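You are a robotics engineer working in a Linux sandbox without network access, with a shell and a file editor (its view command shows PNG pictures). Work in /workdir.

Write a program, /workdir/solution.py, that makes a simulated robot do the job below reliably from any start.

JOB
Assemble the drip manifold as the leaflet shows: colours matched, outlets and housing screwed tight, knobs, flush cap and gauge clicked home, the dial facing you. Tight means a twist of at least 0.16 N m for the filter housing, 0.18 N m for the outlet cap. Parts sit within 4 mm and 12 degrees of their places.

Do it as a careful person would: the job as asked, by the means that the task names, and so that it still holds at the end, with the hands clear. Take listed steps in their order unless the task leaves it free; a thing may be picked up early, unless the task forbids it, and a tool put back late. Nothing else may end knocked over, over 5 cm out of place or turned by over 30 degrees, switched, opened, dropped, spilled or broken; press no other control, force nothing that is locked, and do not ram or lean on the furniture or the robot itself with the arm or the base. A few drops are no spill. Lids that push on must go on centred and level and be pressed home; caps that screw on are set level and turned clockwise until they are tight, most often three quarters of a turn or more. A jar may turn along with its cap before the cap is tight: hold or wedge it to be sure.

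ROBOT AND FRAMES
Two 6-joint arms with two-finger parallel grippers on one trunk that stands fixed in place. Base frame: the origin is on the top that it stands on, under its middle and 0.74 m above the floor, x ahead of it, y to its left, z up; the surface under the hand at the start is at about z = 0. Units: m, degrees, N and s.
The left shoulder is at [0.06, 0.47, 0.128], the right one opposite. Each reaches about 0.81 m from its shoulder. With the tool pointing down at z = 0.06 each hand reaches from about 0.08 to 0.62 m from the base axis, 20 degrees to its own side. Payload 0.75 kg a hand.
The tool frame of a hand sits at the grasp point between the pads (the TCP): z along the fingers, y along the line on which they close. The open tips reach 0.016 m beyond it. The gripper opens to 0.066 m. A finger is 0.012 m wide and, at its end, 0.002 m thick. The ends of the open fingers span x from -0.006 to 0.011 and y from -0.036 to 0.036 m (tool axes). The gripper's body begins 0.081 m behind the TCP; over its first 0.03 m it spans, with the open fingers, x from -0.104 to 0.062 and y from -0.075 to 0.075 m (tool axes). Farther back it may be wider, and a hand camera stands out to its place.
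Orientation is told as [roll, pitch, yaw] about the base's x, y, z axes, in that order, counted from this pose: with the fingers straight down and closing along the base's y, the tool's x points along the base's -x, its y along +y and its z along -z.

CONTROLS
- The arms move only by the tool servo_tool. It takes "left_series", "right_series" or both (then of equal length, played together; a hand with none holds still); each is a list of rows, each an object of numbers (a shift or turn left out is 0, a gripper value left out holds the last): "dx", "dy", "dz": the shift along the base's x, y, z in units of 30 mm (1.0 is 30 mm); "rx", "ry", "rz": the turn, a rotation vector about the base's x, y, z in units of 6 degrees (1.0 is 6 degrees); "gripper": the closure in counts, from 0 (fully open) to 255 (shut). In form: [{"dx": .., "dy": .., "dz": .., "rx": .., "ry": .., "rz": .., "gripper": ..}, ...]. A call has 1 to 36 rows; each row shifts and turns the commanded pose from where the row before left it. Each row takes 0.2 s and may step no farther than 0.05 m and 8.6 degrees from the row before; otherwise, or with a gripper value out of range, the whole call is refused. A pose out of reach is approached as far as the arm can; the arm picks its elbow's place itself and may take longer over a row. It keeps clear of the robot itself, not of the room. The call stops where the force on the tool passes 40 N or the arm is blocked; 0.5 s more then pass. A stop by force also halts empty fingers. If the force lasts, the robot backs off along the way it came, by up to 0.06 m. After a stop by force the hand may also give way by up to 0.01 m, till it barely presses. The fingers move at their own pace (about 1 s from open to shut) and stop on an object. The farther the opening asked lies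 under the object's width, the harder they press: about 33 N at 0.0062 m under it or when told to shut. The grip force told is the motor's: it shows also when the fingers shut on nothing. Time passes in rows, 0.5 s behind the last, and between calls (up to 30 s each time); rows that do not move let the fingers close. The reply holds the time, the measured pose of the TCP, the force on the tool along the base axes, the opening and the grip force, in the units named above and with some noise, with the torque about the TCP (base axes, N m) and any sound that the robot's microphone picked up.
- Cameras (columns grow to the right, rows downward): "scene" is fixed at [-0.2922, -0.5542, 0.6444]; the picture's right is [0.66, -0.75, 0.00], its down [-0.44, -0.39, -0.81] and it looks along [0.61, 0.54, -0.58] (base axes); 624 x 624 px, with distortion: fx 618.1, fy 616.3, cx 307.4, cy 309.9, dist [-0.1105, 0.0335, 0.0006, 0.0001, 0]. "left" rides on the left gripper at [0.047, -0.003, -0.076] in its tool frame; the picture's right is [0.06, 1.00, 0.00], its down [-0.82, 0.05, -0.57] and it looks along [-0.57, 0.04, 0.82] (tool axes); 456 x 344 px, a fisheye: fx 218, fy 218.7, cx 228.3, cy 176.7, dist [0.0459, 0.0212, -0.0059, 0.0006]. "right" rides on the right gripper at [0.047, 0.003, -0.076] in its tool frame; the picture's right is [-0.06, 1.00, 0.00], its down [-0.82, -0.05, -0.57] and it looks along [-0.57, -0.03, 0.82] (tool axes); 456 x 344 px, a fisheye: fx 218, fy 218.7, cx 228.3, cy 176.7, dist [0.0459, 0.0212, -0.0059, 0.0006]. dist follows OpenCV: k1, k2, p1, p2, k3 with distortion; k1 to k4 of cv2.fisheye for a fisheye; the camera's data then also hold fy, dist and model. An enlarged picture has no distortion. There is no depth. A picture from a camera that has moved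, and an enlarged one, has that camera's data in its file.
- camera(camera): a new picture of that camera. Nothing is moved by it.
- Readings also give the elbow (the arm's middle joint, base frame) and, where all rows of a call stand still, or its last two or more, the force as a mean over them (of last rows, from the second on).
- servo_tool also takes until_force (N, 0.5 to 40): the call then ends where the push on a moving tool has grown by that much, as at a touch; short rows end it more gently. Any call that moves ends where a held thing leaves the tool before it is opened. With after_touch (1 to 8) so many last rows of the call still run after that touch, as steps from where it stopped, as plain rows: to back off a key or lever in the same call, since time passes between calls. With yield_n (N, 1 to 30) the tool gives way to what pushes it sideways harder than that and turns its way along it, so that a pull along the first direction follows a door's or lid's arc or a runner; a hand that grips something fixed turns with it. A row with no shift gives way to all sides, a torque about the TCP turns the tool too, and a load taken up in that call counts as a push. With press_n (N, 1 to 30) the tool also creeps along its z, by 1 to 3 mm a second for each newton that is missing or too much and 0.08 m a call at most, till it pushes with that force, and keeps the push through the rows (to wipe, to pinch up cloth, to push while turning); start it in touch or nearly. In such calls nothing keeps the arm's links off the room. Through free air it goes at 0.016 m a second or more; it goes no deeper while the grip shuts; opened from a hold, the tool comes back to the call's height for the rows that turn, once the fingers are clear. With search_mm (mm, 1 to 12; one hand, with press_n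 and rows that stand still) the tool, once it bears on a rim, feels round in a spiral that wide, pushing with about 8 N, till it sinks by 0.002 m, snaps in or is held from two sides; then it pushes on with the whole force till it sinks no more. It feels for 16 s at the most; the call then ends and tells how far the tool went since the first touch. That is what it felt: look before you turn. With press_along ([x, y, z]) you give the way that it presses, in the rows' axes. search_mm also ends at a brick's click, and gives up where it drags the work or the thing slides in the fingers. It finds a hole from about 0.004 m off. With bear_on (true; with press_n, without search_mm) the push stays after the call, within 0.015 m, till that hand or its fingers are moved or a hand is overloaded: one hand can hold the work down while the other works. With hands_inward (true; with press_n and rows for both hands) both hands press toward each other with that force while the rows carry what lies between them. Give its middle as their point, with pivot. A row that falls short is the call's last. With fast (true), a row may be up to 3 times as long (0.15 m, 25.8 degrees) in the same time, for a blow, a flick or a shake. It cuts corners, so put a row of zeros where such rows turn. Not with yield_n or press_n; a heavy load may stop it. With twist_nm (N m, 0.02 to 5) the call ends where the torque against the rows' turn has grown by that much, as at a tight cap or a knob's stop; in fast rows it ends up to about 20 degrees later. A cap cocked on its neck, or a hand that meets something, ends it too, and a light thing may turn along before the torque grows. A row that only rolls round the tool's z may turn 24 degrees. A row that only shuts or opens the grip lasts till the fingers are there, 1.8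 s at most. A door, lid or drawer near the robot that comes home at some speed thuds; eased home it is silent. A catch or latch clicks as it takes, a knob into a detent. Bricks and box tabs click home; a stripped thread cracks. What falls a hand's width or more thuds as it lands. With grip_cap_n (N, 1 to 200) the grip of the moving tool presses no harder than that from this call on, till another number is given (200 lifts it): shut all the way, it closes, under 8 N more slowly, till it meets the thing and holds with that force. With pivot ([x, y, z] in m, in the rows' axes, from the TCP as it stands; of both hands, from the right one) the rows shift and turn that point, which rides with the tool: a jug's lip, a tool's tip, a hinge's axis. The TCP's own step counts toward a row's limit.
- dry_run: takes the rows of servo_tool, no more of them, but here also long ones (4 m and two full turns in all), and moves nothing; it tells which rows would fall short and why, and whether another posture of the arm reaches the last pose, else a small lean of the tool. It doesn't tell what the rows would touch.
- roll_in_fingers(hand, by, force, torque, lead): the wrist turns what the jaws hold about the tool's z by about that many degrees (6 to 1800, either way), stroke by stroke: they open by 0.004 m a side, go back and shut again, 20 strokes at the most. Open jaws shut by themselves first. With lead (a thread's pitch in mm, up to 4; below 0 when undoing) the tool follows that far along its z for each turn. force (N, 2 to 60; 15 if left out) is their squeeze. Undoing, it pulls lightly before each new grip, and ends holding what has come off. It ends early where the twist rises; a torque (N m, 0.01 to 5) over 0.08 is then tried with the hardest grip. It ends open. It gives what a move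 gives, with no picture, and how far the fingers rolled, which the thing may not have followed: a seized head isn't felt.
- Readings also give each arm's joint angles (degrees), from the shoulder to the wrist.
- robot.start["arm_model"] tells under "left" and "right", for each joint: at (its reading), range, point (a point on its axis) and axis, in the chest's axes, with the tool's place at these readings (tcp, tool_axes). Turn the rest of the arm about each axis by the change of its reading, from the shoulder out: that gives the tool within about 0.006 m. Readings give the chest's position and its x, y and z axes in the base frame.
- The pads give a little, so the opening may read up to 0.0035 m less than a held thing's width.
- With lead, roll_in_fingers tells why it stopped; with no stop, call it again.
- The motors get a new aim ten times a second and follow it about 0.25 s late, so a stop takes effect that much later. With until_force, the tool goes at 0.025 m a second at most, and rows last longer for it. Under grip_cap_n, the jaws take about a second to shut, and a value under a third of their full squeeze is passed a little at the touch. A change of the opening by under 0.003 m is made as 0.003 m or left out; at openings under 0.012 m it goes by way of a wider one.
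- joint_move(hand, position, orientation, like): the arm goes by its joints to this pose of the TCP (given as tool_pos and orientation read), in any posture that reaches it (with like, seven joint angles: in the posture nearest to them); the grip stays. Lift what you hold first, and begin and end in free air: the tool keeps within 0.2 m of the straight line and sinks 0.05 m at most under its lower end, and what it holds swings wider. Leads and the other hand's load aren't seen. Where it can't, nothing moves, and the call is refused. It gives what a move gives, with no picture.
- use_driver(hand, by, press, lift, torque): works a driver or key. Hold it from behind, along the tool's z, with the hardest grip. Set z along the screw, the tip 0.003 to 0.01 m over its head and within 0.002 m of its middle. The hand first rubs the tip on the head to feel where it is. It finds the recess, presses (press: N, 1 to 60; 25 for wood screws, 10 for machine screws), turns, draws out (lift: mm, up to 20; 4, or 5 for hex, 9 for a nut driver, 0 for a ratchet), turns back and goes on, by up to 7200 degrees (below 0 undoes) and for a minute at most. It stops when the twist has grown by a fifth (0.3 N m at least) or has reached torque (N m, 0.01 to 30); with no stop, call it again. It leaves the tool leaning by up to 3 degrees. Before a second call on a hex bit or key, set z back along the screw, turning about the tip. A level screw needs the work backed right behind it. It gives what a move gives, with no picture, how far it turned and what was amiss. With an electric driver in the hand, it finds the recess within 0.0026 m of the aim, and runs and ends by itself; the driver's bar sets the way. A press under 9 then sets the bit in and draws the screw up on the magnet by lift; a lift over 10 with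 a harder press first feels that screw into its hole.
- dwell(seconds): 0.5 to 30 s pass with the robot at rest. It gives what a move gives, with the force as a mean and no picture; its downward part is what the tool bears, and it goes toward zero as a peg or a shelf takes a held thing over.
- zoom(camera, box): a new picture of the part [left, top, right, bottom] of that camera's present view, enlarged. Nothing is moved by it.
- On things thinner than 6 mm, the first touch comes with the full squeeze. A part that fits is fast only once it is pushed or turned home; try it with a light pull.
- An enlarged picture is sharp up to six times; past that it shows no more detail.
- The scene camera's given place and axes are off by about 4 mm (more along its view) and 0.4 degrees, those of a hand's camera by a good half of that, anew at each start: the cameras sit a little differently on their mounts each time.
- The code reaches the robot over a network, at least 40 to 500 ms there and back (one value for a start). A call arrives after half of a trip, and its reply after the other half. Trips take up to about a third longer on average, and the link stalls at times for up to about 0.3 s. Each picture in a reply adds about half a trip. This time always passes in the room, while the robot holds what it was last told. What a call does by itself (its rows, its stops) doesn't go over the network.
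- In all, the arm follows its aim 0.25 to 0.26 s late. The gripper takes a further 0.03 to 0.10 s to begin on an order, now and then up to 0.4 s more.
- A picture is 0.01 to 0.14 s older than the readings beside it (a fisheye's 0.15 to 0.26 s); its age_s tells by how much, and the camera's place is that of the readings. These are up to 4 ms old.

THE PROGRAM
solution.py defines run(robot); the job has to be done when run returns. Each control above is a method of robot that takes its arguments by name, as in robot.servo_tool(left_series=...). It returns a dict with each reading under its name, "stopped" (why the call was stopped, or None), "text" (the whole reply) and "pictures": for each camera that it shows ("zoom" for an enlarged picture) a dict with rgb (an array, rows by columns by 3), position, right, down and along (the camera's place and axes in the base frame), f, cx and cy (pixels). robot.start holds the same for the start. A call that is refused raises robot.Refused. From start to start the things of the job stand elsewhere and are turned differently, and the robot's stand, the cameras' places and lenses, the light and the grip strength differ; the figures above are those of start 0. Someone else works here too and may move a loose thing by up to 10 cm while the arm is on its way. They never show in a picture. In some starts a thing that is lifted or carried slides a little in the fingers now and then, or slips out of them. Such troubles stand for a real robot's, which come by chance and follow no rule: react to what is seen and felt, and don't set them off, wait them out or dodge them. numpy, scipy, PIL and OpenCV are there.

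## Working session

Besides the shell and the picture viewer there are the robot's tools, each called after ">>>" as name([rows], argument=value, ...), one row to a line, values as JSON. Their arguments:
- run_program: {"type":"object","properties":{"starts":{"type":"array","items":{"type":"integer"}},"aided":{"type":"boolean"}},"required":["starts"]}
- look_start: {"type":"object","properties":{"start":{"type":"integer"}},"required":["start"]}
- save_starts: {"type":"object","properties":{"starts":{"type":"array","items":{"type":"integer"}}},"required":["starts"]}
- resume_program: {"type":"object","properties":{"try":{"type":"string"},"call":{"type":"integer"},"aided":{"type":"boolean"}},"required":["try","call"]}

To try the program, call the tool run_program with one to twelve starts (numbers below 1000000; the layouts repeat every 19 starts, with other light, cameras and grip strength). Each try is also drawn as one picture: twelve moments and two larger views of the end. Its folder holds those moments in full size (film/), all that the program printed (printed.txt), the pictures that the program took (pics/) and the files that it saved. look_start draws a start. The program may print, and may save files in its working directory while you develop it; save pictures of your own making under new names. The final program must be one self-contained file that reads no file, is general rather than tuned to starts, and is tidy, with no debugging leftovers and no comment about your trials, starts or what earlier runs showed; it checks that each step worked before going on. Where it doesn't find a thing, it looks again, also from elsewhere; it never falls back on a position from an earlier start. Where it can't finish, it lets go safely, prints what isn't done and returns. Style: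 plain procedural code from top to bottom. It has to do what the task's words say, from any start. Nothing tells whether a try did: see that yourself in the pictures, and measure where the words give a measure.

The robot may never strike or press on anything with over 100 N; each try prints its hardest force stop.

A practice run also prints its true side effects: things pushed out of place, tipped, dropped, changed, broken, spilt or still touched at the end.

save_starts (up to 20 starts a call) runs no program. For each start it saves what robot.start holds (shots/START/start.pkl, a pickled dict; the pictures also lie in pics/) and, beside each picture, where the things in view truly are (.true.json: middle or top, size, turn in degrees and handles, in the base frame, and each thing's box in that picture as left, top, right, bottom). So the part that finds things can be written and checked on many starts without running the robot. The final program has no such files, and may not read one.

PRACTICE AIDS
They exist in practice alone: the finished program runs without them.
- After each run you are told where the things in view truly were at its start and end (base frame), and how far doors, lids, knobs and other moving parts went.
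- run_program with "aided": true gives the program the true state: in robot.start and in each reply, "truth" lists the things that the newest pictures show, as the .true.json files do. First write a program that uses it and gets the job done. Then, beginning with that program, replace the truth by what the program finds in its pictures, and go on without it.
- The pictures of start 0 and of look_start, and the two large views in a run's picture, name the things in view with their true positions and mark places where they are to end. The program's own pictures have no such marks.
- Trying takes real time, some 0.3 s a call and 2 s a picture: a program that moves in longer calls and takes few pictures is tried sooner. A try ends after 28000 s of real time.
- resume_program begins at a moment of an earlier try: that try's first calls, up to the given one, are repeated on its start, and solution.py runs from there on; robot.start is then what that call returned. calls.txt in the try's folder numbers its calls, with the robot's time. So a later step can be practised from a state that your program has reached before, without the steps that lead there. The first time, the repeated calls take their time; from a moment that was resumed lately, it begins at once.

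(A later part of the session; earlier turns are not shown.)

```bash
cd /workdir && cat src/s4_arm.py src/s5_sight.py
```

```text
# ---------------------------------------------------------------- the arms

GIVE = np.array([0.45, 0.455, 0.4, 1.3, 0.8, 2.5]) * DEG         # how far each joint trails its command, per N m
PLAY = GIVE * [[-0.25, -2.5, -1.7, -0.11, -0.33, -0.04], [0.3, 1.7, 1.4, 0.11, 0.35, 0.04]]      # by friction alone
LOWEST = np.array([-170, -80, 20, -150, 18, -168]) * DEG         # joint angles as joints_for counts them
HIGHEST = np.array([170, 76, 160, 150, 118, 168]) * DEG
STILL = [{}]


def tool_reading(reply, hand):
    pose = shifted(*reply[hand + '_tool_pos'])
    pose[:3, :3] = Rotation.from_euler('xyz', reply[hand + '_orientation'], degrees=True).as_matrix() * (-1, 1, -1)
    return pose


def camera_reading(pic):
    pose = shifted(*pic['position'])
    pose[:3, :3] = Rotation.from_matrix(np.array([pic['right'], pic['down'], pic['along']]).T).as_matrix()
    return pose


def new_arm(start, hand):
    model, lens = start['arm_model'][hand], dict(start['pictures'][hand])
    shoulder, elbow, wrist = (np.array(model['point'][joint]) for joint in (1, 3, 5))
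    lens['size'] = lens.pop('rgb').shape[1::-1]
    return Record(
        hand=hand, side=np.sign(shoulder[1]), shoulder=shoulder + start['chest position'], lens=lens,
        lengths=(norm(elbow - shoulder), norm(wrist - elbow), norm(model['tcp'] - wrist)),
        mount=inv(tool_reading(start, hand)) @ camera_reading(lens), errors=3 + 21 * HANDS.index(hand),
        held=None, grasp=np.eye(4), width=0.055, gain=np.ones(3), failed=[])


def pose_for(arm, joints):
    upper, fore, hand = arm.lengths
    elbow = shifted(*arm.shoulder) @ turned(z=joints[0]) @ turned(y=joints[1]) @ shifted(z=upper)
    wrist = elbow @ turned(y=joints[2]) @ shifted(z=fore)
    return wrist @ turned(z=joints[3]) @ turned(y=joints[4]) @ turned(z=joints[5]) @ shifted(z=hand)


def joints_for(arm, pose):
    """Waist, shoulder, elbow, forearm roll, wrist pitch and wrist roll. Out of reach, the elbow is straight."""
    upper, fore, hand = arm.lengths
    wrist = pose[:3, 3] - hand * pose[:3, 2] - arm.shoulder
    elbow = np.arccos(np.clip((wrist @ wrist - upper ** 2 - fore ** 2) / (2 * upper * fore), -1, 1))
    shoulder = np.arctan2(norm(wrist[:2]), wrist[2]) - np.arctan2(fore * np.sin(elbow), upper + fore * np.cos(elbow))
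    rest = (inv(turned(z=heading(wrist)) @ turned(y=shoulder + elbow)) @ pose)[:3, :3]
    return np.array([heading(wrist), shoulder, elbow, heading(rest[:, 2]), np.arccos(np.clip(rest[2, 2], -1, 1)),
                     np.arctan2(rest[2, 1], -rest[2, 0])])


def leeway(arm, pose):
    """How far the joints are from their limits. Below zero, the pose is out of reach."""
    joints = joints_for(arm, pose)
    return min((joints - LOWEST).min(), (HIGHEST - joints).min())


# The readings are off. A Kalman filter holds the manifold's x, y and yaw and, for each arm, the offsets of its joints
# (6), of its base (3), of its camera (6) and a rest that changes as the arm moves (6).
ARM_DOUBT = np.r_[np.array([1, 0.6, 0.8, 2.5, 2, 3]) * DEG, 0.7 * MM, 0.7 * MM, 3 * MM,
                  np.full(3, 2.2 * MM), np.full(3, 0.25 * DEG), np.full(3, 0.6 * MM), np.full(3, 0.15 * DEG)]


def true_tool(arm, reading, errors):
    own = errors[arm.errors:]
    return shifted(*own[6:9]) @ pose_for(arm, joints_for(arm, reading) + own[:6]) @ from_twist(own[15:21])


def true_mount(arm, errors):
    return arm.mount @ from_twist(errors[arm.errors + 9:arm.errors + 15])


def true_board(errors):
    return shifted(*errors[:2]) @ turned(z=errors[2])


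def tool_pose(job, arm):
    return true_tool(arm, tool_reading(job.reply, arm.hand), job.errors)


def reading_for(job, arm, pose):
    own = job.errors[arm.errors:]
    return pose_for(arm, joints_for(arm, shifted(*-own[6:9]) @ pose @ inv(from_twist(own[15:21]))) - own[:6])


def note_reply(job, reply):
    """Keeps the newest readings. The passing part of an arm's error fades with the way that it has gone."""
    for arm in job.arms:
        way = difference(tool_reading(reply, arm.hand), tool_reading(job.reply, arm.hand))
        fade = np.ones(len(job.errors))
        passing = slice(arm.errors + 15, arm.errors + 21)
        fade[passing] = np.exp(-norm(way[:3]) / 0.15 - norm(way[3:]) / 1.0)
        job.errors *= fade
        job.doubt *= np.outer(fade, fade)
        job.doubt[passing, passing] += np.diag((1 - fade[passing] ** 2) * ARM_DOUBT[15:] ** 2)
    job.reply = reply


def row_of(step):
    return dict(zip(('dx', 'dy', 'dz', 'rx', 'ry', 'rz'), map(float, np.r_[step[:3] / 0.03, step[3:] / (6 * DEG)])))


def against_sag(arm, joints):
    """The pose to command so that the arm's own weight leaves the joints at these angles."""
    outward = pose_for(arm, joints)[:2, 2] @ (np.cos(joints[0]), np.sin(joints[0]))
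    elbow = 0.47 * np.sin(joints[1] + joints[2]) + 0.3 * outward
    return pose_for(arm, joints - np.array([0, 0.84 * np.sin(joints[1]) + elbow, elbow, 0, 0, 0]) * DEG)


def rows_through(arm, commands, stride=0.045, turn=8.4):
    """Rows that lead the joints' commands from the first set of angles through the others."""
    rows, poses = [], [against_sag(arm, command) for command in commands]
    for here, there in zip(poses, poses[1:]):
        step = difference(there, here)
        count = int(np.ceil(max(norm(step[:3]) / stride, norm(step[3:]) / (turn * DEG), 1e-6)))
        rows += [row_of(step / count)] * count
    return rows


def fell_short(job):
    return 'out of reach' in job.reply['text']


def servo(job, arm, rows, **options):
    """Plays rows, unless the arm is stopped or falls short. Returns why it was stopped, if it was."""
    for first in range(0, len(rows), 36):
        try:
            note_reply(job, job.robot.servo_tool(**{arm.hand + '_series': rows[first:first + 36]}, **options))
        except job.robot.Refused as refusal:
            raise Trouble('a move was refused: %s' % refusal)
        job.heard += job.reply.get('heard', '')
        if job.reply['stopped'] or job.reply.get('heard') or fell_short(job):  #D
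            DEV.log('   reply:', job.reply['stopped'], '| heard', job.reply.get('heard'), [v for k, v in job.reply.items() if 'out of reach' in k])  #D
        if arm.held and 'left the tool' in (job.reply['stopped'] or ''):
            raise Trouble('the %s left the fingers' % arm.held.kind)
        if job.reply['stopped'] or fell_short(job):
            break
    return job.reply['stopped']


def joints_at(job, arm, pose):
    return joints_for(arm, reading_for(job, arm, pose))


def joint_state(job, arm):
    """The joints' angles and, reckoned from the motors' torque, how far their commands lead them."""
    joints = joints_for(arm, tool_reading(job.reply, arm.hand))
    wrists = [pose_for(arm, joints + step) @ shifted(z=-arm.lengths[2]) for step in np.eye(7, 6, -1) * 1e-6]
    slopes = np.array([difference(wrist, wrists[0]) for wrist in wrists[1:]]) / 1e-6
    force = job.reply.get(arm.hand + '_mean force', job.reply[arm.hand + '_ft_force'])
    lead = -GIVE * (slopes @ np.r_[force, job.reply[arm.hand + '_wrist_torque']])
    return joints, 0.4 * lead + 0.6 * np.clip(lead, *PLAY)


def commands_for(job, arm, path):
    """The present command, and those that take the joints along a path in spite of their friction."""
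    here, lead = joint_state(job, arm)
    commands = [here + lead]
    for there in path:
        here, lead = there, np.clip(lead + 6 * (there - here), *PLAY)
        commands.append(there + lead)
    return commands


def follow(job, arm, poses, stride=0.045, **options):
    commands = commands_for(job, arm, [joints_at(job, arm, pose) for pose in poses])
    return servo(job, arm, rows_through(arm, commands, stride) + STILL, **options)


def relax(job, arm):
    """Takes the command back to where the arm is, so that it presses no more."""
    joints, lead = joint_state(job, arm)
    servo(job, arm, rows_through(arm, [joints + lead, joints]))

# ---------------------------------------------------------------- looking

# A finger as the hulls of its blade and its knuckle: z, half its width, and its inner and outer face (mm).
FINGER = [[(17, 6.8, -0.7, 3.5), (-40, 19.5, 1, 24), (-62, 19.5, 3, 24)],
          [(-34, 15, 4, 33), (-40, 21, 4, 35), (-52, 22, 4, 35), (-90, 16, 4, 38)]]


def finger_hulls(opening):
    return [np.array([(x * width, side * (opening / 2 / MM + face), z) for z, width, *faces in hull
                      for face in faces for x in (-1, 1)]) * MM for hull in FINGER for side in (-1, 1)]


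def place_picture(job, arm, pic):
    """Gives a picture its camera's best known pose and marks what the fingers hide."""
    mount = true_mount(arm, job.errors)
    pic['tool'] = true_tool(arm, pic['reading'], job.errors)
    pic['pose'] = pic['tool'] @ mount
    hidden = np.zeros(pic['rgb'].shape[:2], np.uint8)
    for hull in finger_hulls(pic['opening']):
        points = carry(inv(mount), np.vstack([(hull[:, None] * share + hull * (1 - share)).reshape(-1, 3)
                                              for share in (0.25, 0.5)]))
        corners = np.clip(project(pic, points[points[:, 2] > 0.004]), -3000, 3000).astype(np.int32)
        cv2.fillConvexPoly(hidden, cv2.convexHull(corners), 1)
    if pic.get('model') == 'fisheye':
        rows, columns = np.indices(hidden.shape)
        hidden[np.hypot(columns - pic['cx'], rows - pic['cy']) > 0.545 * hidden.shape[1]] = 1
    pic['hidden'] = cv2.dilate(hidden, np.ones((5, 5), np.uint8)) > 0


def take_picture(job, arm, middle=None, radius=None):
    """The hand camera's whole view, or an enlarged part that holds a ball."""
    if middle is None:
        pic = dict(job.robot.camera(camera=arm.hand)['pictures'][arm.hand])
    else:
        seen = carry(inv(tool_pose(job, arm) @ true_mount(arm, job.errors)), middle)
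        half = np.clip(arm.lens['f'] * np.arctan(radius / norm(seen)), 38, 170)
        centre = np.clip(project(arm.lens, seen), half, np.array(arm.lens['size']) - half)
        pic = dict(job.robot.zoom(camera=arm.hand, box=np.r_[centre - half, centre + half].tolist())['pictures']['zoom'])
        pic.update(cx=pic['cx'] - 0.5, cy=pic['cy'] - 0.5)
    pic.update(reading=camera_reading(pic) @ inv(arm.mount), opening=job.reply[arm.hand + '_opening'], soft={})
    place_picture(job, arm, pic)
    return pic


def whole_shape(job, thing):
    """A thing's solids, with those of whatever sits in it."""
    return thing.shape + [solid for part in job.things if part.base is thing for solid in placed(part.shape, part.pose)]


def backdrop_for(job, but):
    """The solids of everything known, except one thing and whatever sits in it."""
    others = [thing for thing in job.things + [job.board] if but not in (thing, thing.base)]
    return GROUND + [solid for thing in others for solid in placed(thing.shape, pose_of(job, thing))]


def pose_of(job, thing):
    """Things that are held, or that sit in something, ride with what carries them."""
    if thing is job.board:
        return true_board(job.errors)
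    if thing.arm:
        return tool_pose(job, thing.arm) @ thing.pose
    return pose_of(job, thing.base) @ thing.pose if thing.base else thing.pose


def sight_board(job, arm, pic, least=22):
    """Corrects the filter by the manifold's edges in a picture. Tells whether enough of them were found."""
    def seen(errors):
        return inv(true_tool(arm, pic['reading'], errors) @ true_mount(arm, errors)) @ true_board(errors)

    back = inv(seen(job.errors))
    slopes = np.array([to_twist(back @ seen(job.errors + step)) for step in np.eye(len(job.errors)) * 1e-6]).T / 1e-6
    doubt = slopes @ job.doubt @ slopes.T
    fit = find_shape(pic, whole_shape(job, job.board), true_board(job.errors), backdrop_for(job, job.board), doubt)
    surprise = np.sqrt(fit.twist @ inv(doubt) @ fit.twist)
    DEV.log('board', arm.hand, 'match', fit.match, fit.count, 'surprise', surprise, 'move', (carry(fit.pose, fit.middle) - carry(true_board(job.errors), fit.middle)) / MM, fit.twist[3:] / DEG)  #D
    if fit.match < 0.43 or fit.count < least or surprise > min(fit.count / 5, 9):
        return False
    gain = job.doubt @ slopes.T @ inv(doubt)
    for _ in range(3):
        job.errors = job.errors + gain @ to_twist(inv(pic['pose'] @ seen(job.errors)) @ fit.pose)
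    job.doubt = job.doubt - gain @ (doubt - fit.doubt) @ gain.T
    passing = slice(arm.errors + 15, arm.errors + 21)
    job.doubt[passing, passing] += np.diag(ARM_DOUBT[15:] ** 2) / 10
    place_picture(job, arm, pic)
    return True


def allow_for_sliding(job, shift=0.0015, turn=0.25 * DEG):
    """The manifold is loose, so it may have moved a little whenever it was touched."""
    job.doubt[:3, :3] += np.diag([shift, shift, turn]) ** 2


def sight_board_again(job, arm, pic):
    """Finds the manifold in a whole picture, also if it has been pushed, unless the fingers hide nearly all of it."""
    DEV.case(job, arm, pic, 'board')  #D
    if len(visible_edges(pic, job.board.shape, true_board(job.errors), backdrop_for(job, job.board)).points) < 50:
        return
    for shift in (0, 0.008, 0.03):
        allow_for_sliding(job, shift, 3 * shift)
        if sight_board(job, arm, pic, 100 if shift else 22):
            DEV.show(pic, 'board')  #D
            return
    DEV.show(pic, 'board lost')  #D
    job.lost = True
    raise Trouble('the manifold is not where it was')
```

```bash
cd /workdir && cat src/s6_find.py src/s7_move.py
```

```text
# ---------------------------------------------------------------- finding things

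PALETTE = dict(COLOURS, table=TABLE, board=BOARD, wood=WOOD, brass=BRASS, white=WHITE, clear=CLEAR)
SORTS = list(PALETTE) + ['black', 'unseen']


def chroma(colours):
    logs = np.log(np.asarray(colours, np.float32) + 8)
    return logs[..., ::2] - logs[..., 1:2]


def sorts_of(colours):
    """The number, in SORTS, of each colour."""
    sorts = ((chroma(colours)[..., None, :] - chroma(list(PALETTE.values()))) ** 2).sum(-1).argmin(-1)
    return np.where(np.max(colours, -1) < 58, SORTS.index('black'), sorts)


def over_table(points):
    return (abs(points[..., 1]) < 0.56) & (points[..., 0] > -0.08) & (points[..., 0] < 0.68)


def sort_pixels(arm, pic):
    """Sorts a picture's pixels by colour. The table's colour makes up for the light and the camera's cast."""
    if 'sorts' not in pic:
        pixels = np.argwhere(~pic['hidden'][::6, ::6])[:, ::-1] * 6
        colours = softened(pic)[pixels[:, 1], pixels[:, 0]][over_table(at_height(pic, pixels, 0))]
        tones = chroma(colours)
        greenish = (norm(tones - chroma(TABLE / arm.gain), axis=1) < 0.15) & (colours[:, 1] > 60)
        if greenish.sum() > 200:
            arm.gain = TABLE / np.median(colours[greenish], axis=0)
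        pic['sorts'] = np.where(pic['hidden'], SORTS.index('unseen'), sorts_of(softened(pic) * arm.gain))
    return pic['sorts']


def vivid(arm, pic):
    """For each of the four colours, the pixels of its hue, even where white print thins it."""
    sort_pixels(arm, pic)
    tones, hues = chroma(softened(pic) * arm.gain), unit(chroma(list(COLOURS.values())))
    return (unit(tones) @ hues.T > 0.92) & ((norm(tones, axis=2) > 0.3) & ~pic['hidden'])[..., None]


AKIN = np.eye(len(SORTS))
for one, other in (('white', 'clear'), ('white', 'board'), ('brass', 'wood'), ('orange', 'wood'), ('blue', 'clear'),
                   ('green', 'black'), ('blue', 'black'), ('red', 'black'), ('clear', 'white'), ('wood', 'board'),
                   ('red', 'wood'), ('red', 'orange'), ('wood', 'orange'), ('wood', 'brass'), ('table', 'white')):
    AKIN[SORTS.index(one), SORTS.index(other)] = 0.6
CUBE = np.array([(x, y, z) for x in (-1, 1) for y in (-1, 1) for z in (-1, 1)])


def likeness(pic, shape, pose):
    """How well the sorted pixels agree with a shape at a pose, and how much of the shape is in view."""
    solids = placed(shape, inv(pic['pose']) @ pose)
    corners = np.vstack([carry(solid.frame, CUBE) for solid in solids])
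    if corners[:, 2].min() < 0.01:
        return 0.0, 0.0
    corners = np.clip(project(pic, corners), -200, 650)
    low, size = corners.min(0), np.ptp(corners, axis=0) + 1
    low, size = low - 0.12 * size.min(), size + 0.24 * size.min()
    pixels = low + size * np.indices((30, 30)).reshape(2, -1).T / 29
    seen = in_view(pic, pixels, 0)
    if seen.sum() < 50:
        return 0.0, 0.0
    which = cast(solids, rays(pic, pixels), np.zeros(3))[2]
    inside = which[seen] >= 0
    if inside.sum() < 10:
        return 0.0, 0.0
    u, v = np.minimum(pixels[seen].round().astype(int), np.array(pic['sorts'].shape[::-1]) - 1).T
    found, wanted = pic['sorts'][v, u], sorts_of([solid.colour for solid in shape])
    agreeing = AKIN[wanted[which[seen]], found][inside].sum()
    stray = (found[~inside, None] == wanted[wanted != SORTS.index('table')]).any(1).sum()
    return agreeing / (inside.sum() + stray), inside.sum() / (which >= 0).sum()


def resting(shape, pose):
    """The pose, raised or lowered until the shape just touches the table."""
    lows = [solid.frame[2, 3] - abs(solid.frame[2, 2]) - (norm if solid.round else np.sum)(abs(solid.frame[2, :2]))
            for solid in placed(shape, pose)]
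    return shifted(z=-min(lows)) @ pose


# For each kind of thing: the colours that it is sought by, and the tilts in which it can rest, the usual one first.
KINDS = {'knob': (['white'], (0, 90)), 'insert': (list(COLOURS), (0, 75, 180)), 'cap': (['black'], (0, 90)),
         'screen': (['white', 'clear'], (0, 90)), 'housing': (['clear', 'white'], (96, 0)),
         'flush cap': (['brass'], (0, 90)), 'gauge': (['brass', 'white'], (-90,)), 'marker': (list(COLOURS), (90,)),
         'stand': (['wood'], (0,)), 'rack': (['wood'], (0,))}
ROUND = ('knob', 'insert', 'cap', 'screen', 'housing', 'flush cap')


def new_thing(kind, colour, pose, base=None):
    """A thing's pose is told from the arm that holds it, else from the base that it sits in, else from the robot."""
    return Record(kind=kind, colour=colour, shape=part_shape(kind, colour), pose=pose, arm=None, base=base, trust=1.0,
                  moves=0)


def is_loose(thing):
    return not (thing.arm or thing.base)


def is_upright(pose):
    return pose[2, 2] > 0.9


def is_on_end(thing):
    return thing.kind in ROUND and abs(thing.pose[2, 2]) > 0.9


def middle_of(job, thing):
    points = shape_points(thing.shape)
    return carry(pose_of(job, thing), (points.min(0) + points.max(0)) / 2)


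def guesses_for(pic, sort, pixel, area):
    """Things, in each way that they can rest, whose parts of that colour would show as this patch."""
    for kind, (sought_by, tilts) in KINDS.items():
        if sort not in sought_by:
            continue
        colour = sort if sort in COLOURS else None
        shape = part_shape(kind, colour)
        own = [solid for solid in shape if AKIN[sorts_of(solid.colour), SORTS.index(sort)]]
        sizes = np.array([np.sort(norm(solid.frame[:3, :3], axis=0))[1:].prod() * 4 for solid in own])
        middle = np.average([solid.frame[:3, 3] for solid in own], axis=0, weights=sizes)
        for tilt in tilts:
            yaws = range(0, 180, 20) if sort == 'wood' else [0] if tilt in (0, 180) else range(0, 360, 30)
            poses = [resting(shape, turned(z=yaw * DEG) @ turned(y=tilt * DEG)) for yaw in yaws]
            spot = at_height(pic, pixel, carry(poses[0], middle)[2])
            if 0.12 < area * (norm(spot - pic['pose'][:3, 3]) / pic['f']) ** 2 / sizes.sum() < 2.6:
                poses = [shifted(*spot - carry(pose, middle)) @ pose for pose in poses]
                yield new_thing(kind, colour, max(poses, key=lambda pose: likeness(pic, shape, pose)[0]))


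def climb(job, pics, thing, sizes=(1, 0.5, 0.25)):
    """Slides and turns a thing on the table, in ever smaller steps, while its likeness in some pictures grows."""
    def score(pose):
        return sum(likeness(pic, thing.shape, pose)[0] for pic in pics)

    best, steps = score(thing.pose), np.vstack([np.eye(3), -np.eye(3)])
    for size in sizes:
        for x, y, yaw in (steps[steps[:, 2] == 0] if is_on_end(thing) else steps) * size * (4 * MM, 4 * MM, 10 * DEG):
            move = shifted(x, y) @ turned_about(shifted(*middle_of(job, thing)), yaw)
            for _ in range(4):
                value = score(move @ thing.pose)
                if value <= best:
                    break
                best, thing.pose = value, move @ thing.pose
    return best


def blot_out(pic, solids, margin):
    """Marks as unseen what some solids cover."""
    grid = np.indices(pic['sorts'].shape)[::-1, 1::3, 1::3]
    if 'rays' not in pic:
        pic['rays'] = rays(pic, grid.reshape(2, -1).T)
    covered = cast(placed(solids, inv(pic['pose'])), pic['rays'], np.zeros(3))[2] >= 0
    covered = cv2.resize(covered.reshape(grid.shape[1:]).astype(np.uint8), pic['sorts'].shape[::-1])
    pic['hidden'] = pic['hidden'] | (cv2.dilate(covered, np.ones((2 * margin + 1,) * 2, np.uint8)) > 0)


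def bare_table(job, arm, pic):
    """A picture's sorted pixels, with everything marked as unseen that can't be a loose thing."""
    pic = dict(pic, sorts=sort_pixels(arm, pic))
    pixels = np.moveaxis(np.indices(pic['sorts'].shape)[::-1], 0, -1)
    pic['hidden'] = cv2.dilate(pic['hidden'].astype(np.uint8), np.ones((13, 13), np.uint8)) > 0
    pic['hidden'] |= ~over_table(at_height(pic, pixels, 0.01))
    seated = [solid for thing in job.things if not is_loose(thing) for solid in placed(thing.shape, pose_of(job, thing))]
    blot_out(pic, placed(job.board.shape, true_board(job.errors)) + job.fixtures + seated, 4)
    return pic


def candidates_in(job, pic, sorts=('wood', 'brass', 'black', 'white', 'clear', *COLOURS)):
    """Things that the coloured patches of a picture may be."""
    found = []
    for sort in sorts:
        mask = ((pic['sorts'] == SORTS.index(sort)) & ~pic['hidden']).astype(np.uint8)
        _, _, stats, centres = cv2.connectedComponentsWithStats(cv2.morphologyEx(mask, cv2.MORPH_OPEN, np.ones((3, 3))))
        for area, centre in zip(stats[1:, cv2.CC_STAT_AREA], centres[1:]):
            guesses = [(likeness(pic, guess.shape, guess.pose)[0], guess) for guess in guesses_for(pic, sort, centre, area)]
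            found += [guess for value, guess in sorted(guesses, key=lambda pair: -pair[0])[:4] if value > 0.25]
    for guess in found:
        climb(job, [pic], guess)
    return found


def trust_in(job, pic, thing):
    """A thing's likeness, weighed by how closely and fully it is seen, by its size and by how usual its tilt is."""
    value, seen = likeness(pic, thing.shape, thing.pose)
    grain = norm(middle_of(job, thing) - pic['pose'][:3, 3]) / pic['f'] / MM
    usual = abs(thing.pose[2, 2] - np.cos(KINDS[thing.kind][1][0] * DEG)) < 0.3
    size = norm(np.ptp(shape_points(thing.shape), axis=0))
    if value < 0.45 or seen < 0.6:
        return 0.0
    return value + 0.12 * usual + 0.15 * np.log(size / 0.035) - 0.4 * (1 - seen) - 0.15 * max(grain - 0.5, 0)


def overlap(one, other):
    """Whether two loose things would have to be in the same space."""
    solids = placed(one.shape, one.pose), placed(other.shape, other.pose)
    cores = [np.vstack([carry(solid.frame, 0.4 * CUBE) for solid in own]) for own in solids]
    return clearance(cores[0], solids[1]) < 0 or clearance(cores[1], solids[0]) < 0


def scan(job, arm, pic):
    """Brings the list of loose things up to date with a picture."""
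    pic = bare_table(job, arm, pic)
    doubted = []
    for thing in [thing for thing in job.things if is_loose(thing)]:
        if likeness(pic, thing.shape, thing.pose)[1] > 0.6:
            again = new_thing(thing.kind, thing.colour, thing.pose)
            if climb(job, [pic], again) > 0.75 and thing.trust > max(0.7, trust_in(job, pic, again) - 0.1):
                blot_out(pic, placed(again.shape, again.pose), 2)
            else:
                doubted.append((thing, again))
    found, accepted = candidates_in(job, pic) + [again for _, again in doubted], []
    while found:
        for guess in found:
            guess.trust = trust_in(job, pic, guess)
        found = sorted([guess for guess in found if guess.trust > 0.4], key=lambda guess: guess.trust)
        if found:
            accepted.append(found.pop())
            blot_out(pic, placed(accepted[-1].shape, accepted[-1].pose), 2)
            found = [guess for guess in found if not overlap(guess, accepted[-1])]
    for thing, again in doubted:
        value, seen = likeness(pic, again.shape, again.pose)
        if value < 0.25 and seen > 0.6 and thing.kind not in ('stand', 'rack'):
            DEV.log('gone', thing.kind, thing.pose[:3, 3])  #D
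            job.things.remove(thing)
    for guess in accepted:
        take_in(job, guess)


def take_in(job, guess):
    """Adds a finding to the known things, unless a better one stands against it."""
    rivals = [thing for thing in job.things if is_loose(thing) and overlap(thing, guess)]
    if any(thing.trust > guess.trust for thing in rivals):
        return
    same = [thing for thing in rivals if (thing.kind, thing.colour) == (guess.kind, guess.colour)][:1]
    job.things = [thing for thing in job.things if thing not in rivals or thing in same]
    if same:
        unturned = is_on_end(guess) and guess.pose[:3, 2] @ same[0].pose[:3, 2] > 0.9
        same[0].pose = moved_to(same[0].pose, guess.pose[:3, 3]) if unturned else guess.pose
        same[0].trust = guess.trust
    else:
        job.things.append(guess)


def refine(job, pic, thing, shift=3.0):
    """Lays a resting thing's edges on the picture's. Tells how well they match."""
    pose = pose_of(job, thing)
    level = inv(pose) @ shifted(*middle_of(job, thing))
    doubt = spread((shift, shift, 1.5), (0.7, 0.7, 0.01 if is_on_end(thing) else 6), level)
    fit = find_shape(pic, whole_shape(job, thing), pose, backdrop_for(job, thing), doubt)
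    DEV.keep(pic)  #D
    if fit.match > 0.3:
        thing.pose = thing.pose @ from_twist(fit.twist)
    return fit.match
# ---------------------------------------------------------------- moving about

# The gripper's rail, its camera, the bracket opposite and the wrist, as boxes in the tool's frame (mm).
HAND_BOXES = [(-25, 25, -75, 75, -105, -81), (30, 62, -12, 12, -95, -68), (-104, -25, -22, 22, -150, -86),
              (-35, 35, -35, 35, -230, -105)]
HAND_BODY = np.array([(x, y, z) for x0, x1, y0, y1, z0, z1 in HAND_BOXES for x in np.linspace(x0, x1, 4)
                      for y in np.linspace(y0, y1, 2 + (y1 - y0) // 20) for z in np.linspace(z0, z1, 3)]) * MM
TIP = 0.016
OVERHEAD = 0.165
RUN_UP = np.array([0.5, 1.2, 1.0, 0.6, 0.8, 0.6]) * DEG
SHOULDER = np.eye(6)[1]


def hand_points(opening):
    """Points on the hand's surface, in the tool's frame."""
    points = [HAND_BODY]
    for hull in FINGER:
        levels = np.array(hull)[::-1]
        z = np.linspace(levels[0, 0], levels[-1, 0], 12)
        width, inner, outer = (np.interp(z, levels[:, 0], column) for column in levels.T[1:])
        points += [np.c_[x * width, side * (opening / 2 / MM + face), z] * MM
                   for x in (-1, 0, 1) for face in (inner, outer) for side in (-1, 1)]
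    return np.vstack(points)


def shape_points(shape):
    """Points on a shape's surface."""
    around = np.arange(8) * np.pi / 4
    ring = np.c_[np.cos(around), np.sin(around)]
    return np.vstack([carry(solid.frame, np.c_[ring if solid.round else ring.round(), np.full(8, z)])
                      for solid in shape for z in (-1, 0, 1)])


def clearance(points, solids, enough=0.012):
    """The least distance between points and solids, as far as it is under what is enough."""
    frames = np.array([solid.frame for solid in solids])
    extent = abs(frames[:, :3, :3]).sum(2) + enough
    near = ((frames[:, :3, 3] + extent > points.min(0)) & (frames[:, :3, 3] - extent < points.max(0))).all(1)
    for number in np.flatnonzero(near):
        halves = norm(frames[number, :3, :3], axis=0)
        local = abs((points - frames[number, :3, 3]) @ (frames[number, :3, :3] / halves))
        beyond = local - halves
        if solids[number].round:
            beyond[:, :2] = (norm(local[:, :2], axis=1) - halves[0])[:, None] * (1, 0) - (0, 1)
        enough = min(enough, (norm(np.maximum(beyond, 0), axis=1) + np.minimum(beyond.max(1), 0)).min())
    return enough


def obstacles(job, but=None):
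    """Everything that stands on the table, except one thing."""
    solids = placed(job.board.shape, true_board(job.errors)) + job.fixtures
    return solids + [solid for thing in job.things if thing is not but and not thing.arm
                     for solid in placed(thing.shape, pose_of(job, thing))]


def grip_row(opening):
    return {'gripper': float(np.clip((0.066 - opening) / 0.00026, 0, 255))}


def set_grip(job, arm, opening):
    servo(job, arm, [grip_row(opening)])
    return job.reply[arm.hand + '_opening']


def within_reach(arm, pose):
    """The pose, drawn in, pushed out or leaned outwards until the arm can take it."""
    outward = unit((pose[:3, 3] - arm.shoulder) * (1, 1, 0))
    for step, (shift, lean) in product(range(40), ((-0.005, 0), (0.005, 0), (0, DEG))):
        tried = moved_to(turned(*np.cross(outward, UP) * lean * step) @ pose, pose[:3, 3] + outward * shift * step)
        if leeway(arm, tried) >= 0:
            return tried
    return pose


def raised(arm, pose, height):
    return within_reach(arm, shifted(z=height) @ pose)


def overhead(arm, pose):
    """The pose, raised until hand and load pass over everything."""
    points = hand_points(0.066)
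    if arm.held:
        points = np.vstack([points, carry(arm.held.pose, shape_points(arm.held.shape))])
    return raised(arm, pose, max(0, OVERHEAD - carry(pose, points)[:, 2].min()))


def upward(arm, pose):
    """Poses on the way from a pose to the height for travelling."""
    top = overhead(arm, pose)
    return [raised(arm, pose, height) for height in np.arange(0.04, top[2, 3] - pose[2, 3] - 0.01, 0.04)] + [top]


def travel(job, arm, goal, opening=None):
    """Goes up, across and down to a pose. The fingers open or close on the way across."""
    job.aim = arm, goal
    for _ in range(3):
        rise, descent = upward(arm, tool_pose(job, arm)), upward(arm, goal)[::-1]
        first, last = joints_for(arm, rise[-1]), joints_for(arm, descent[0])
        shares = np.linspace(0, 1, 2 + int(abs(last - first).max() / (15 * DEG)))[1:-1]
        across = [overhead(arm, pose_for(arm, first + share * (last - first))) for share in shares]
        commands = commands_for(job, arm, [joints_at(job, arm, pose) for pose in rise + across + descent + [goal]])
        rows = rows_through(arm, commands, 0.049) + STILL
        if opening is not None:
            rows[len(rise)] = dict(rows[len(rise)], **grip_row(opening))
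        if servo(job, arm, rows):
            raise Trouble('the %s arm was stopped on its way: %s' % (arm.hand, job.reply['stopped']))
        if not fell_short(job) or is_near(tool_pose(job, arm), goal, 0.025, 10 * DEG):
            return
    raise Trouble('the %s arm cannot get there' % arm.hand)


def approach(job, arm, goal, back=0.02, again=False, stride=0.005):
    """Friction swallows small moves and fast ones scatter. So this one takes a run-up from above and arrives slowly."""
    there = joints_at(job, arm, goal)
    run_up = there - joints_at(job, arm, raised(arm, goal, back))
    run_up = np.where(run_up < -0.3 * RUN_UP, -1, 1) * np.maximum(abs(run_up), RUN_UP)
    lead = joint_state(job, arm)[1] if again else np.where(run_up > 0, PLAY[1], PLAY[0])
    rows = rows_through(arm, commands_for(job, arm, [there - run_up]) + [there - run_up + lead])
    rows.insert(-1, {})
    if servo(job, arm, rows + rows_through(arm, [there - run_up + lead, there + lead], stride) + STILL):
        raise Trouble('the %s hand met something: %s' % (arm.hand, job.reply['stopped']))
    if fell_short(job) and not is_near(tool_pose(job, arm), goal, 0.008, 5 * DEG):
        raise Trouble('the %s hand cannot get there' % arm.hand)


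def dip(job, arm, depth):
    """Lowers the tool a little by the shoulder alone, which keeps it best on its line."""
    joints, lead = joint_state(job, arm)
    angle = depth / norm((tool_pose(job, arm)[:3, 3] - arm.shoulder)[:2]) + max(0, PLAY[1, 1] - lead[1])
    servo(job, arm, rows_through(arm, [joints + lead, joints + lead + SHOULDER * angle], 0.005) + STILL)


def make_way(job, arm):
    """Takes the other arm to its own side."""
    other = job.arms[arm is job.arms[0]]
    if norm(tool_pose(job, other)[:3, 3] - rest_pose(other)[:3, 3]) > 0.05:
        travel(job, other, rest_pose(other))


def rest_pose(arm):
    return pointing((0.31, 0.5 * arm.side, 0.24), 0)
```

```bash
cd /workdir && cat src/s8_plan.py
```

```text
# ---------------------------------------------------------------- planning a move

# How a kind of thing is gripped, standing and otherwise: its width there and the fingertips' height on it (mm).
GRIPS = {'knob': ([(25.8, 3.5)], [(25.8, 8)]), 'insert': ([(25, 18)], [(25, 20.5)]), 'cap': ([(36, 7)], [(36, 12)]),
         'screen': ([(26, 33)], [(26, 33)]), 'housing': ([(46.2, 33)], [(46.2, 35)]),
         'flush cap': ([(22, 3.5)], [(22, 8)]), 'gauge': ([(20.4, 38)], [(44, 45), (20, 12.5)]),
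         'marker': ([(4, 79)], [(44, 85)])}
SPINS = [turned(z=spin * DEG) for spin in range(0, 360, 15)]
BENT = 37 * DEG       # with a straighter elbow, the joints' friction alone comes near the force that stops the arm


def grasps_of(thing):
    """Widths and tool poses in the thing's frame. Flat things are taken by their faces where they stand."""
    upright = is_upright(thing.pose)
    yaws = (0,) if thing.kind in ROUND else (90, -90) if upright else (0, 180)
    for width, tips in np.array(GRIPS[thing.kind][not upright]) * MM:
        hand = hand_points(width + 0.004)
        for yaw, lean in product(np.array(yaws) * DEG, np.arange(-150, 151, 7.5) * DEG):
            if upright:
                grasp = pointing((0, 0, tips + 0.006 * abs(np.sin(lean))), yaw, lean) @ shifted(z=-TIP)
            else:
                grasp = pointing((0, 0, tips), yaw, lean) @ shifted(z=0.003 - TIP)
            if clearance(carry(grasp, hand), thing.shape) > 0:
                yield width, grasp


def alike(thing, pose):
    """The poses in which a thing looks the same and can be gripped with the fingers level."""
    if thing.kind not in ROUND:
        return [pose]
    return [pose @ spin for spin in (SPINS if abs(pose[2, 2]) > 0.9 else SPINS[::12])]


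def above_table(tool):
    """The pose, raised if need be so that the fingertips stay off the table."""
    lowest = carry(tool, [(-0.006, 0, TIP), (0.006, 0, TIP)])[:, 2].min()
    return shifted(z=max(0, 0.001 - lowest)) @ tool


def in_range(arm, tool, entry, bent=0.0):
    """Whether the arm reaches a pose, and the same so much higher, with a little to spare."""
    spare = unit((tool[:3, 3] - arm.shoulder) * (1, 1, 0)) * 0.005 + (0, 0, entry)
    return min(leeway(arm, tool), leeway(arm, shifted(*spare) @ tool)) > 0 and joints_for(arm, tool)[2] > bent


def room_for(arm, solids, tool, hand):
    """The least room that the hand has on its way down to a pose."""
    points = np.vstack([carry(raised(arm, tool, height), hand) for height in (0, 0.03, 0.07, 0.12)])
    return min(clearance(points, solids), carry(tool, HAND_BODY)[:, 2].min() - 0.006)


def room_in_turning(arm, solids, start, end, grasp, hand):
    """The least room that the hand has while it turns a thing on the spot."""
    tools = [turned_about(start, angle) @ start @ grasp for angle in np.linspace(0, difference(start, end)[5], 8)]
    if min(leeway(arm, tool) for tool in tools) < 0 or np.ptp([joints_for(arm, tool)[5] for tool in tools]) > np.pi:
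        return 0.0
    return min(clearance(carry(tool, hand), solids) for tool in tools)


def cost_of_room(room):
    return ((0.012 - room) / 0.003) ** 2 if room > 0.0015 else np.inf


def free_turn(arm, solids, seat, grasp, hand):
    """How far the hand can go round a seat's axis from a grasp: back (below zero) and clockwise."""
    limits = []
    for sense in (-1, 1):
        for angle in np.arange(10, 310, 10) * sense * DEG:
            tool = turned_about(seat, angle) @ seat @ grasp
            if (not in_range(arm, tool, 0.01, BENT) or sense * joints_for(arm, tool)[5] > 152 * DEG
                    or clearance(carry(tool, hand), solids) < 0.003):
                break
        limits.append(angle - sense * 10 * DEG)
    return limits


def best_frame(arm, solids, frames, grasp, hand, place=None):
    """The cost of the best of several poses for a thing in this grasp, and that pose."""
    entry, bent = (place.entry + 0.008, BENT) if place else (0.02, 0)
    options, best = [], (np.inf, None)
    for frame in frames:
        tool = above_table(frame @ grasp)
        if tilt_of(tool) < 67 * DEG and in_range(arm, tool, entry, bent):
            joints = joints_for(arm, tool)
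            facing = place.view * angle_between(tool[:3, 0] * (1, 1, 0), place.camera) if place else 0.6 * joints[5]
            failures = sum(is_near(moved_to(failed, failed[:3, 3] * (1, 1, 0) + tool[:3, 3] * UP), tool, 0.03, 25 * DEG)
                           for failed in arm.failed)
            cost = (tilt_of(tool) / (15 * DEG)) ** 2 + abs(facing) + 0.5 * abs(joints[3]) + 2 * failures ** 2
            options.append((cost, frame, tool))
    for cost, frame, tool in sorted(options, key=lambda option: option[0]):
        if cost >= best[0]:
            break
        cost += cost_of_room(room_for(arm, solids, tool, hand))
        if cost < best[0]:
            best = cost, frame
    if place and place.twist and best[0] < np.inf:
        back, forth = free_turn(arm, solids, best[1], grasp, hand)
        return best[0] + (200 * DEG / (forth - back + DEG)) ** 2, best[1]
    return best


def plan_move(job, arms, thing, frames, place=None):
    """The best arm and grasp for taking a thing to one of these poses, if there is any."""
    def least_cost(grip):
        return sum((tilt_of(frame @ grip[1]) / (15 * DEG)) ** 2 for frame in (pose, frames[0]))

    solids, pose, best = obstacles(job, thing), pose_of(job, thing), None
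    for width, grasp in sorted(grasps_of(thing), key=least_cost):
        if least_cost((width, grasp)) > (best.cost if best else 42):
            break
        for arm, gap in product(arms, (0.02, 0.012)):
            opening = min(width + gap, 0.066)
            leaving = hand_points(min(width + 0.011, 0.066))
            cost, start = best_frame(arm, solids, alike(thing, pose), grasp, hand_points(opening),
                                     place if thing.base is job.board else None)
            more, end = best_frame(arm, solids, frames, grasp, leaving, place) if cost < np.inf else (np.inf, None)
            cost += more + 2 * (gap < 0.02)
            if cost < np.inf and thing.base is job.board:
                cost += cost_of_room(room_in_turning(arm, solids, start, end, grasp, leaving))
            if cost < (best.cost if best else np.inf):
                best = Record(cost=cost, arm=arm, thing=thing, grasp=grasp, start=start, end=end, width=width,
                              opening=opening, room=room_for(arm, solids, end @ grasp, leaving),
                              tilt=tilt_of(end @ grasp))
    return best


def free_spots(job, thing, arm):
    """Spots on the table with room round them and within an arm's easy reach, the best first."""
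    solids, spots = obstacles(job, thing), []
    here = pose_of(job, thing)[:3, 3]
    near = here if norm((here - arm.shoulder)[:2]) < 0.5 else (0.22, 0)
    for x in np.arange(0.1, 0.5, 0.02):
        for y in np.arange(-0.4, 0.41, 0.02):
            if 0.24 < np.hypot(x - arm.shoulder[0], y - arm.shoulder[1]) < 0.55:
                room = clearance(np.array([(x, y, 0.01), (x, y, 0.06)]), solids, 0.07)
                if room > 0.035:
                    spots.append((np.hypot(x - near[0], y - near[1]) - 3 * room, x, y))
    return [shifted(x, y) for _, x, y in sorted(spots)]


def plan_setting_down(job, thing, arm, tilt):
    """A move to a spot from which this arm can take the thing on: from above, or, if it is to lie, by its upper end."""
    def handy(frame):
        return any(best_frame(arm, solids, alike(thing, frame), grasp, hand_points(min(width + 0.02, 0.066)))[0]
                   < (20 if tilt else 3) for width, grasp in onward)

    rest, solids, plans = resting(thing.shape, turned(y=tilt * DEG)), obstacles(job, thing), []
    onward = [(width, grasp) for width, grasp in grasps_of(new_thing(thing.kind, thing.colour, rest))
              if abs(tilt_of(grasp) - 45 * DEG * bool(tilt)) < DEG and width > 0.015]
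    for rank, spot in enumerate(free_spots(job, thing, arm)[:48:4]):
        frames = [spot @ spin @ rest for spin in SPINS]
        frames = list(filter(handy, frames)) if tilt else frames * handy(frames[0])
        plan = plan_move(job, job.arms, thing, frames) if frames else None
        if plan:
            plans.append((plan.cost + rank / 2, rank, plan))
            if plan.room > 0.008 and plan.tilt < 10 * DEG + abs(np.arccos(pose_of(job, thing)[2, 2]) - abs(tilt) * DEG) / 2:
                break
    return min(plans)[2] if plans else None
```

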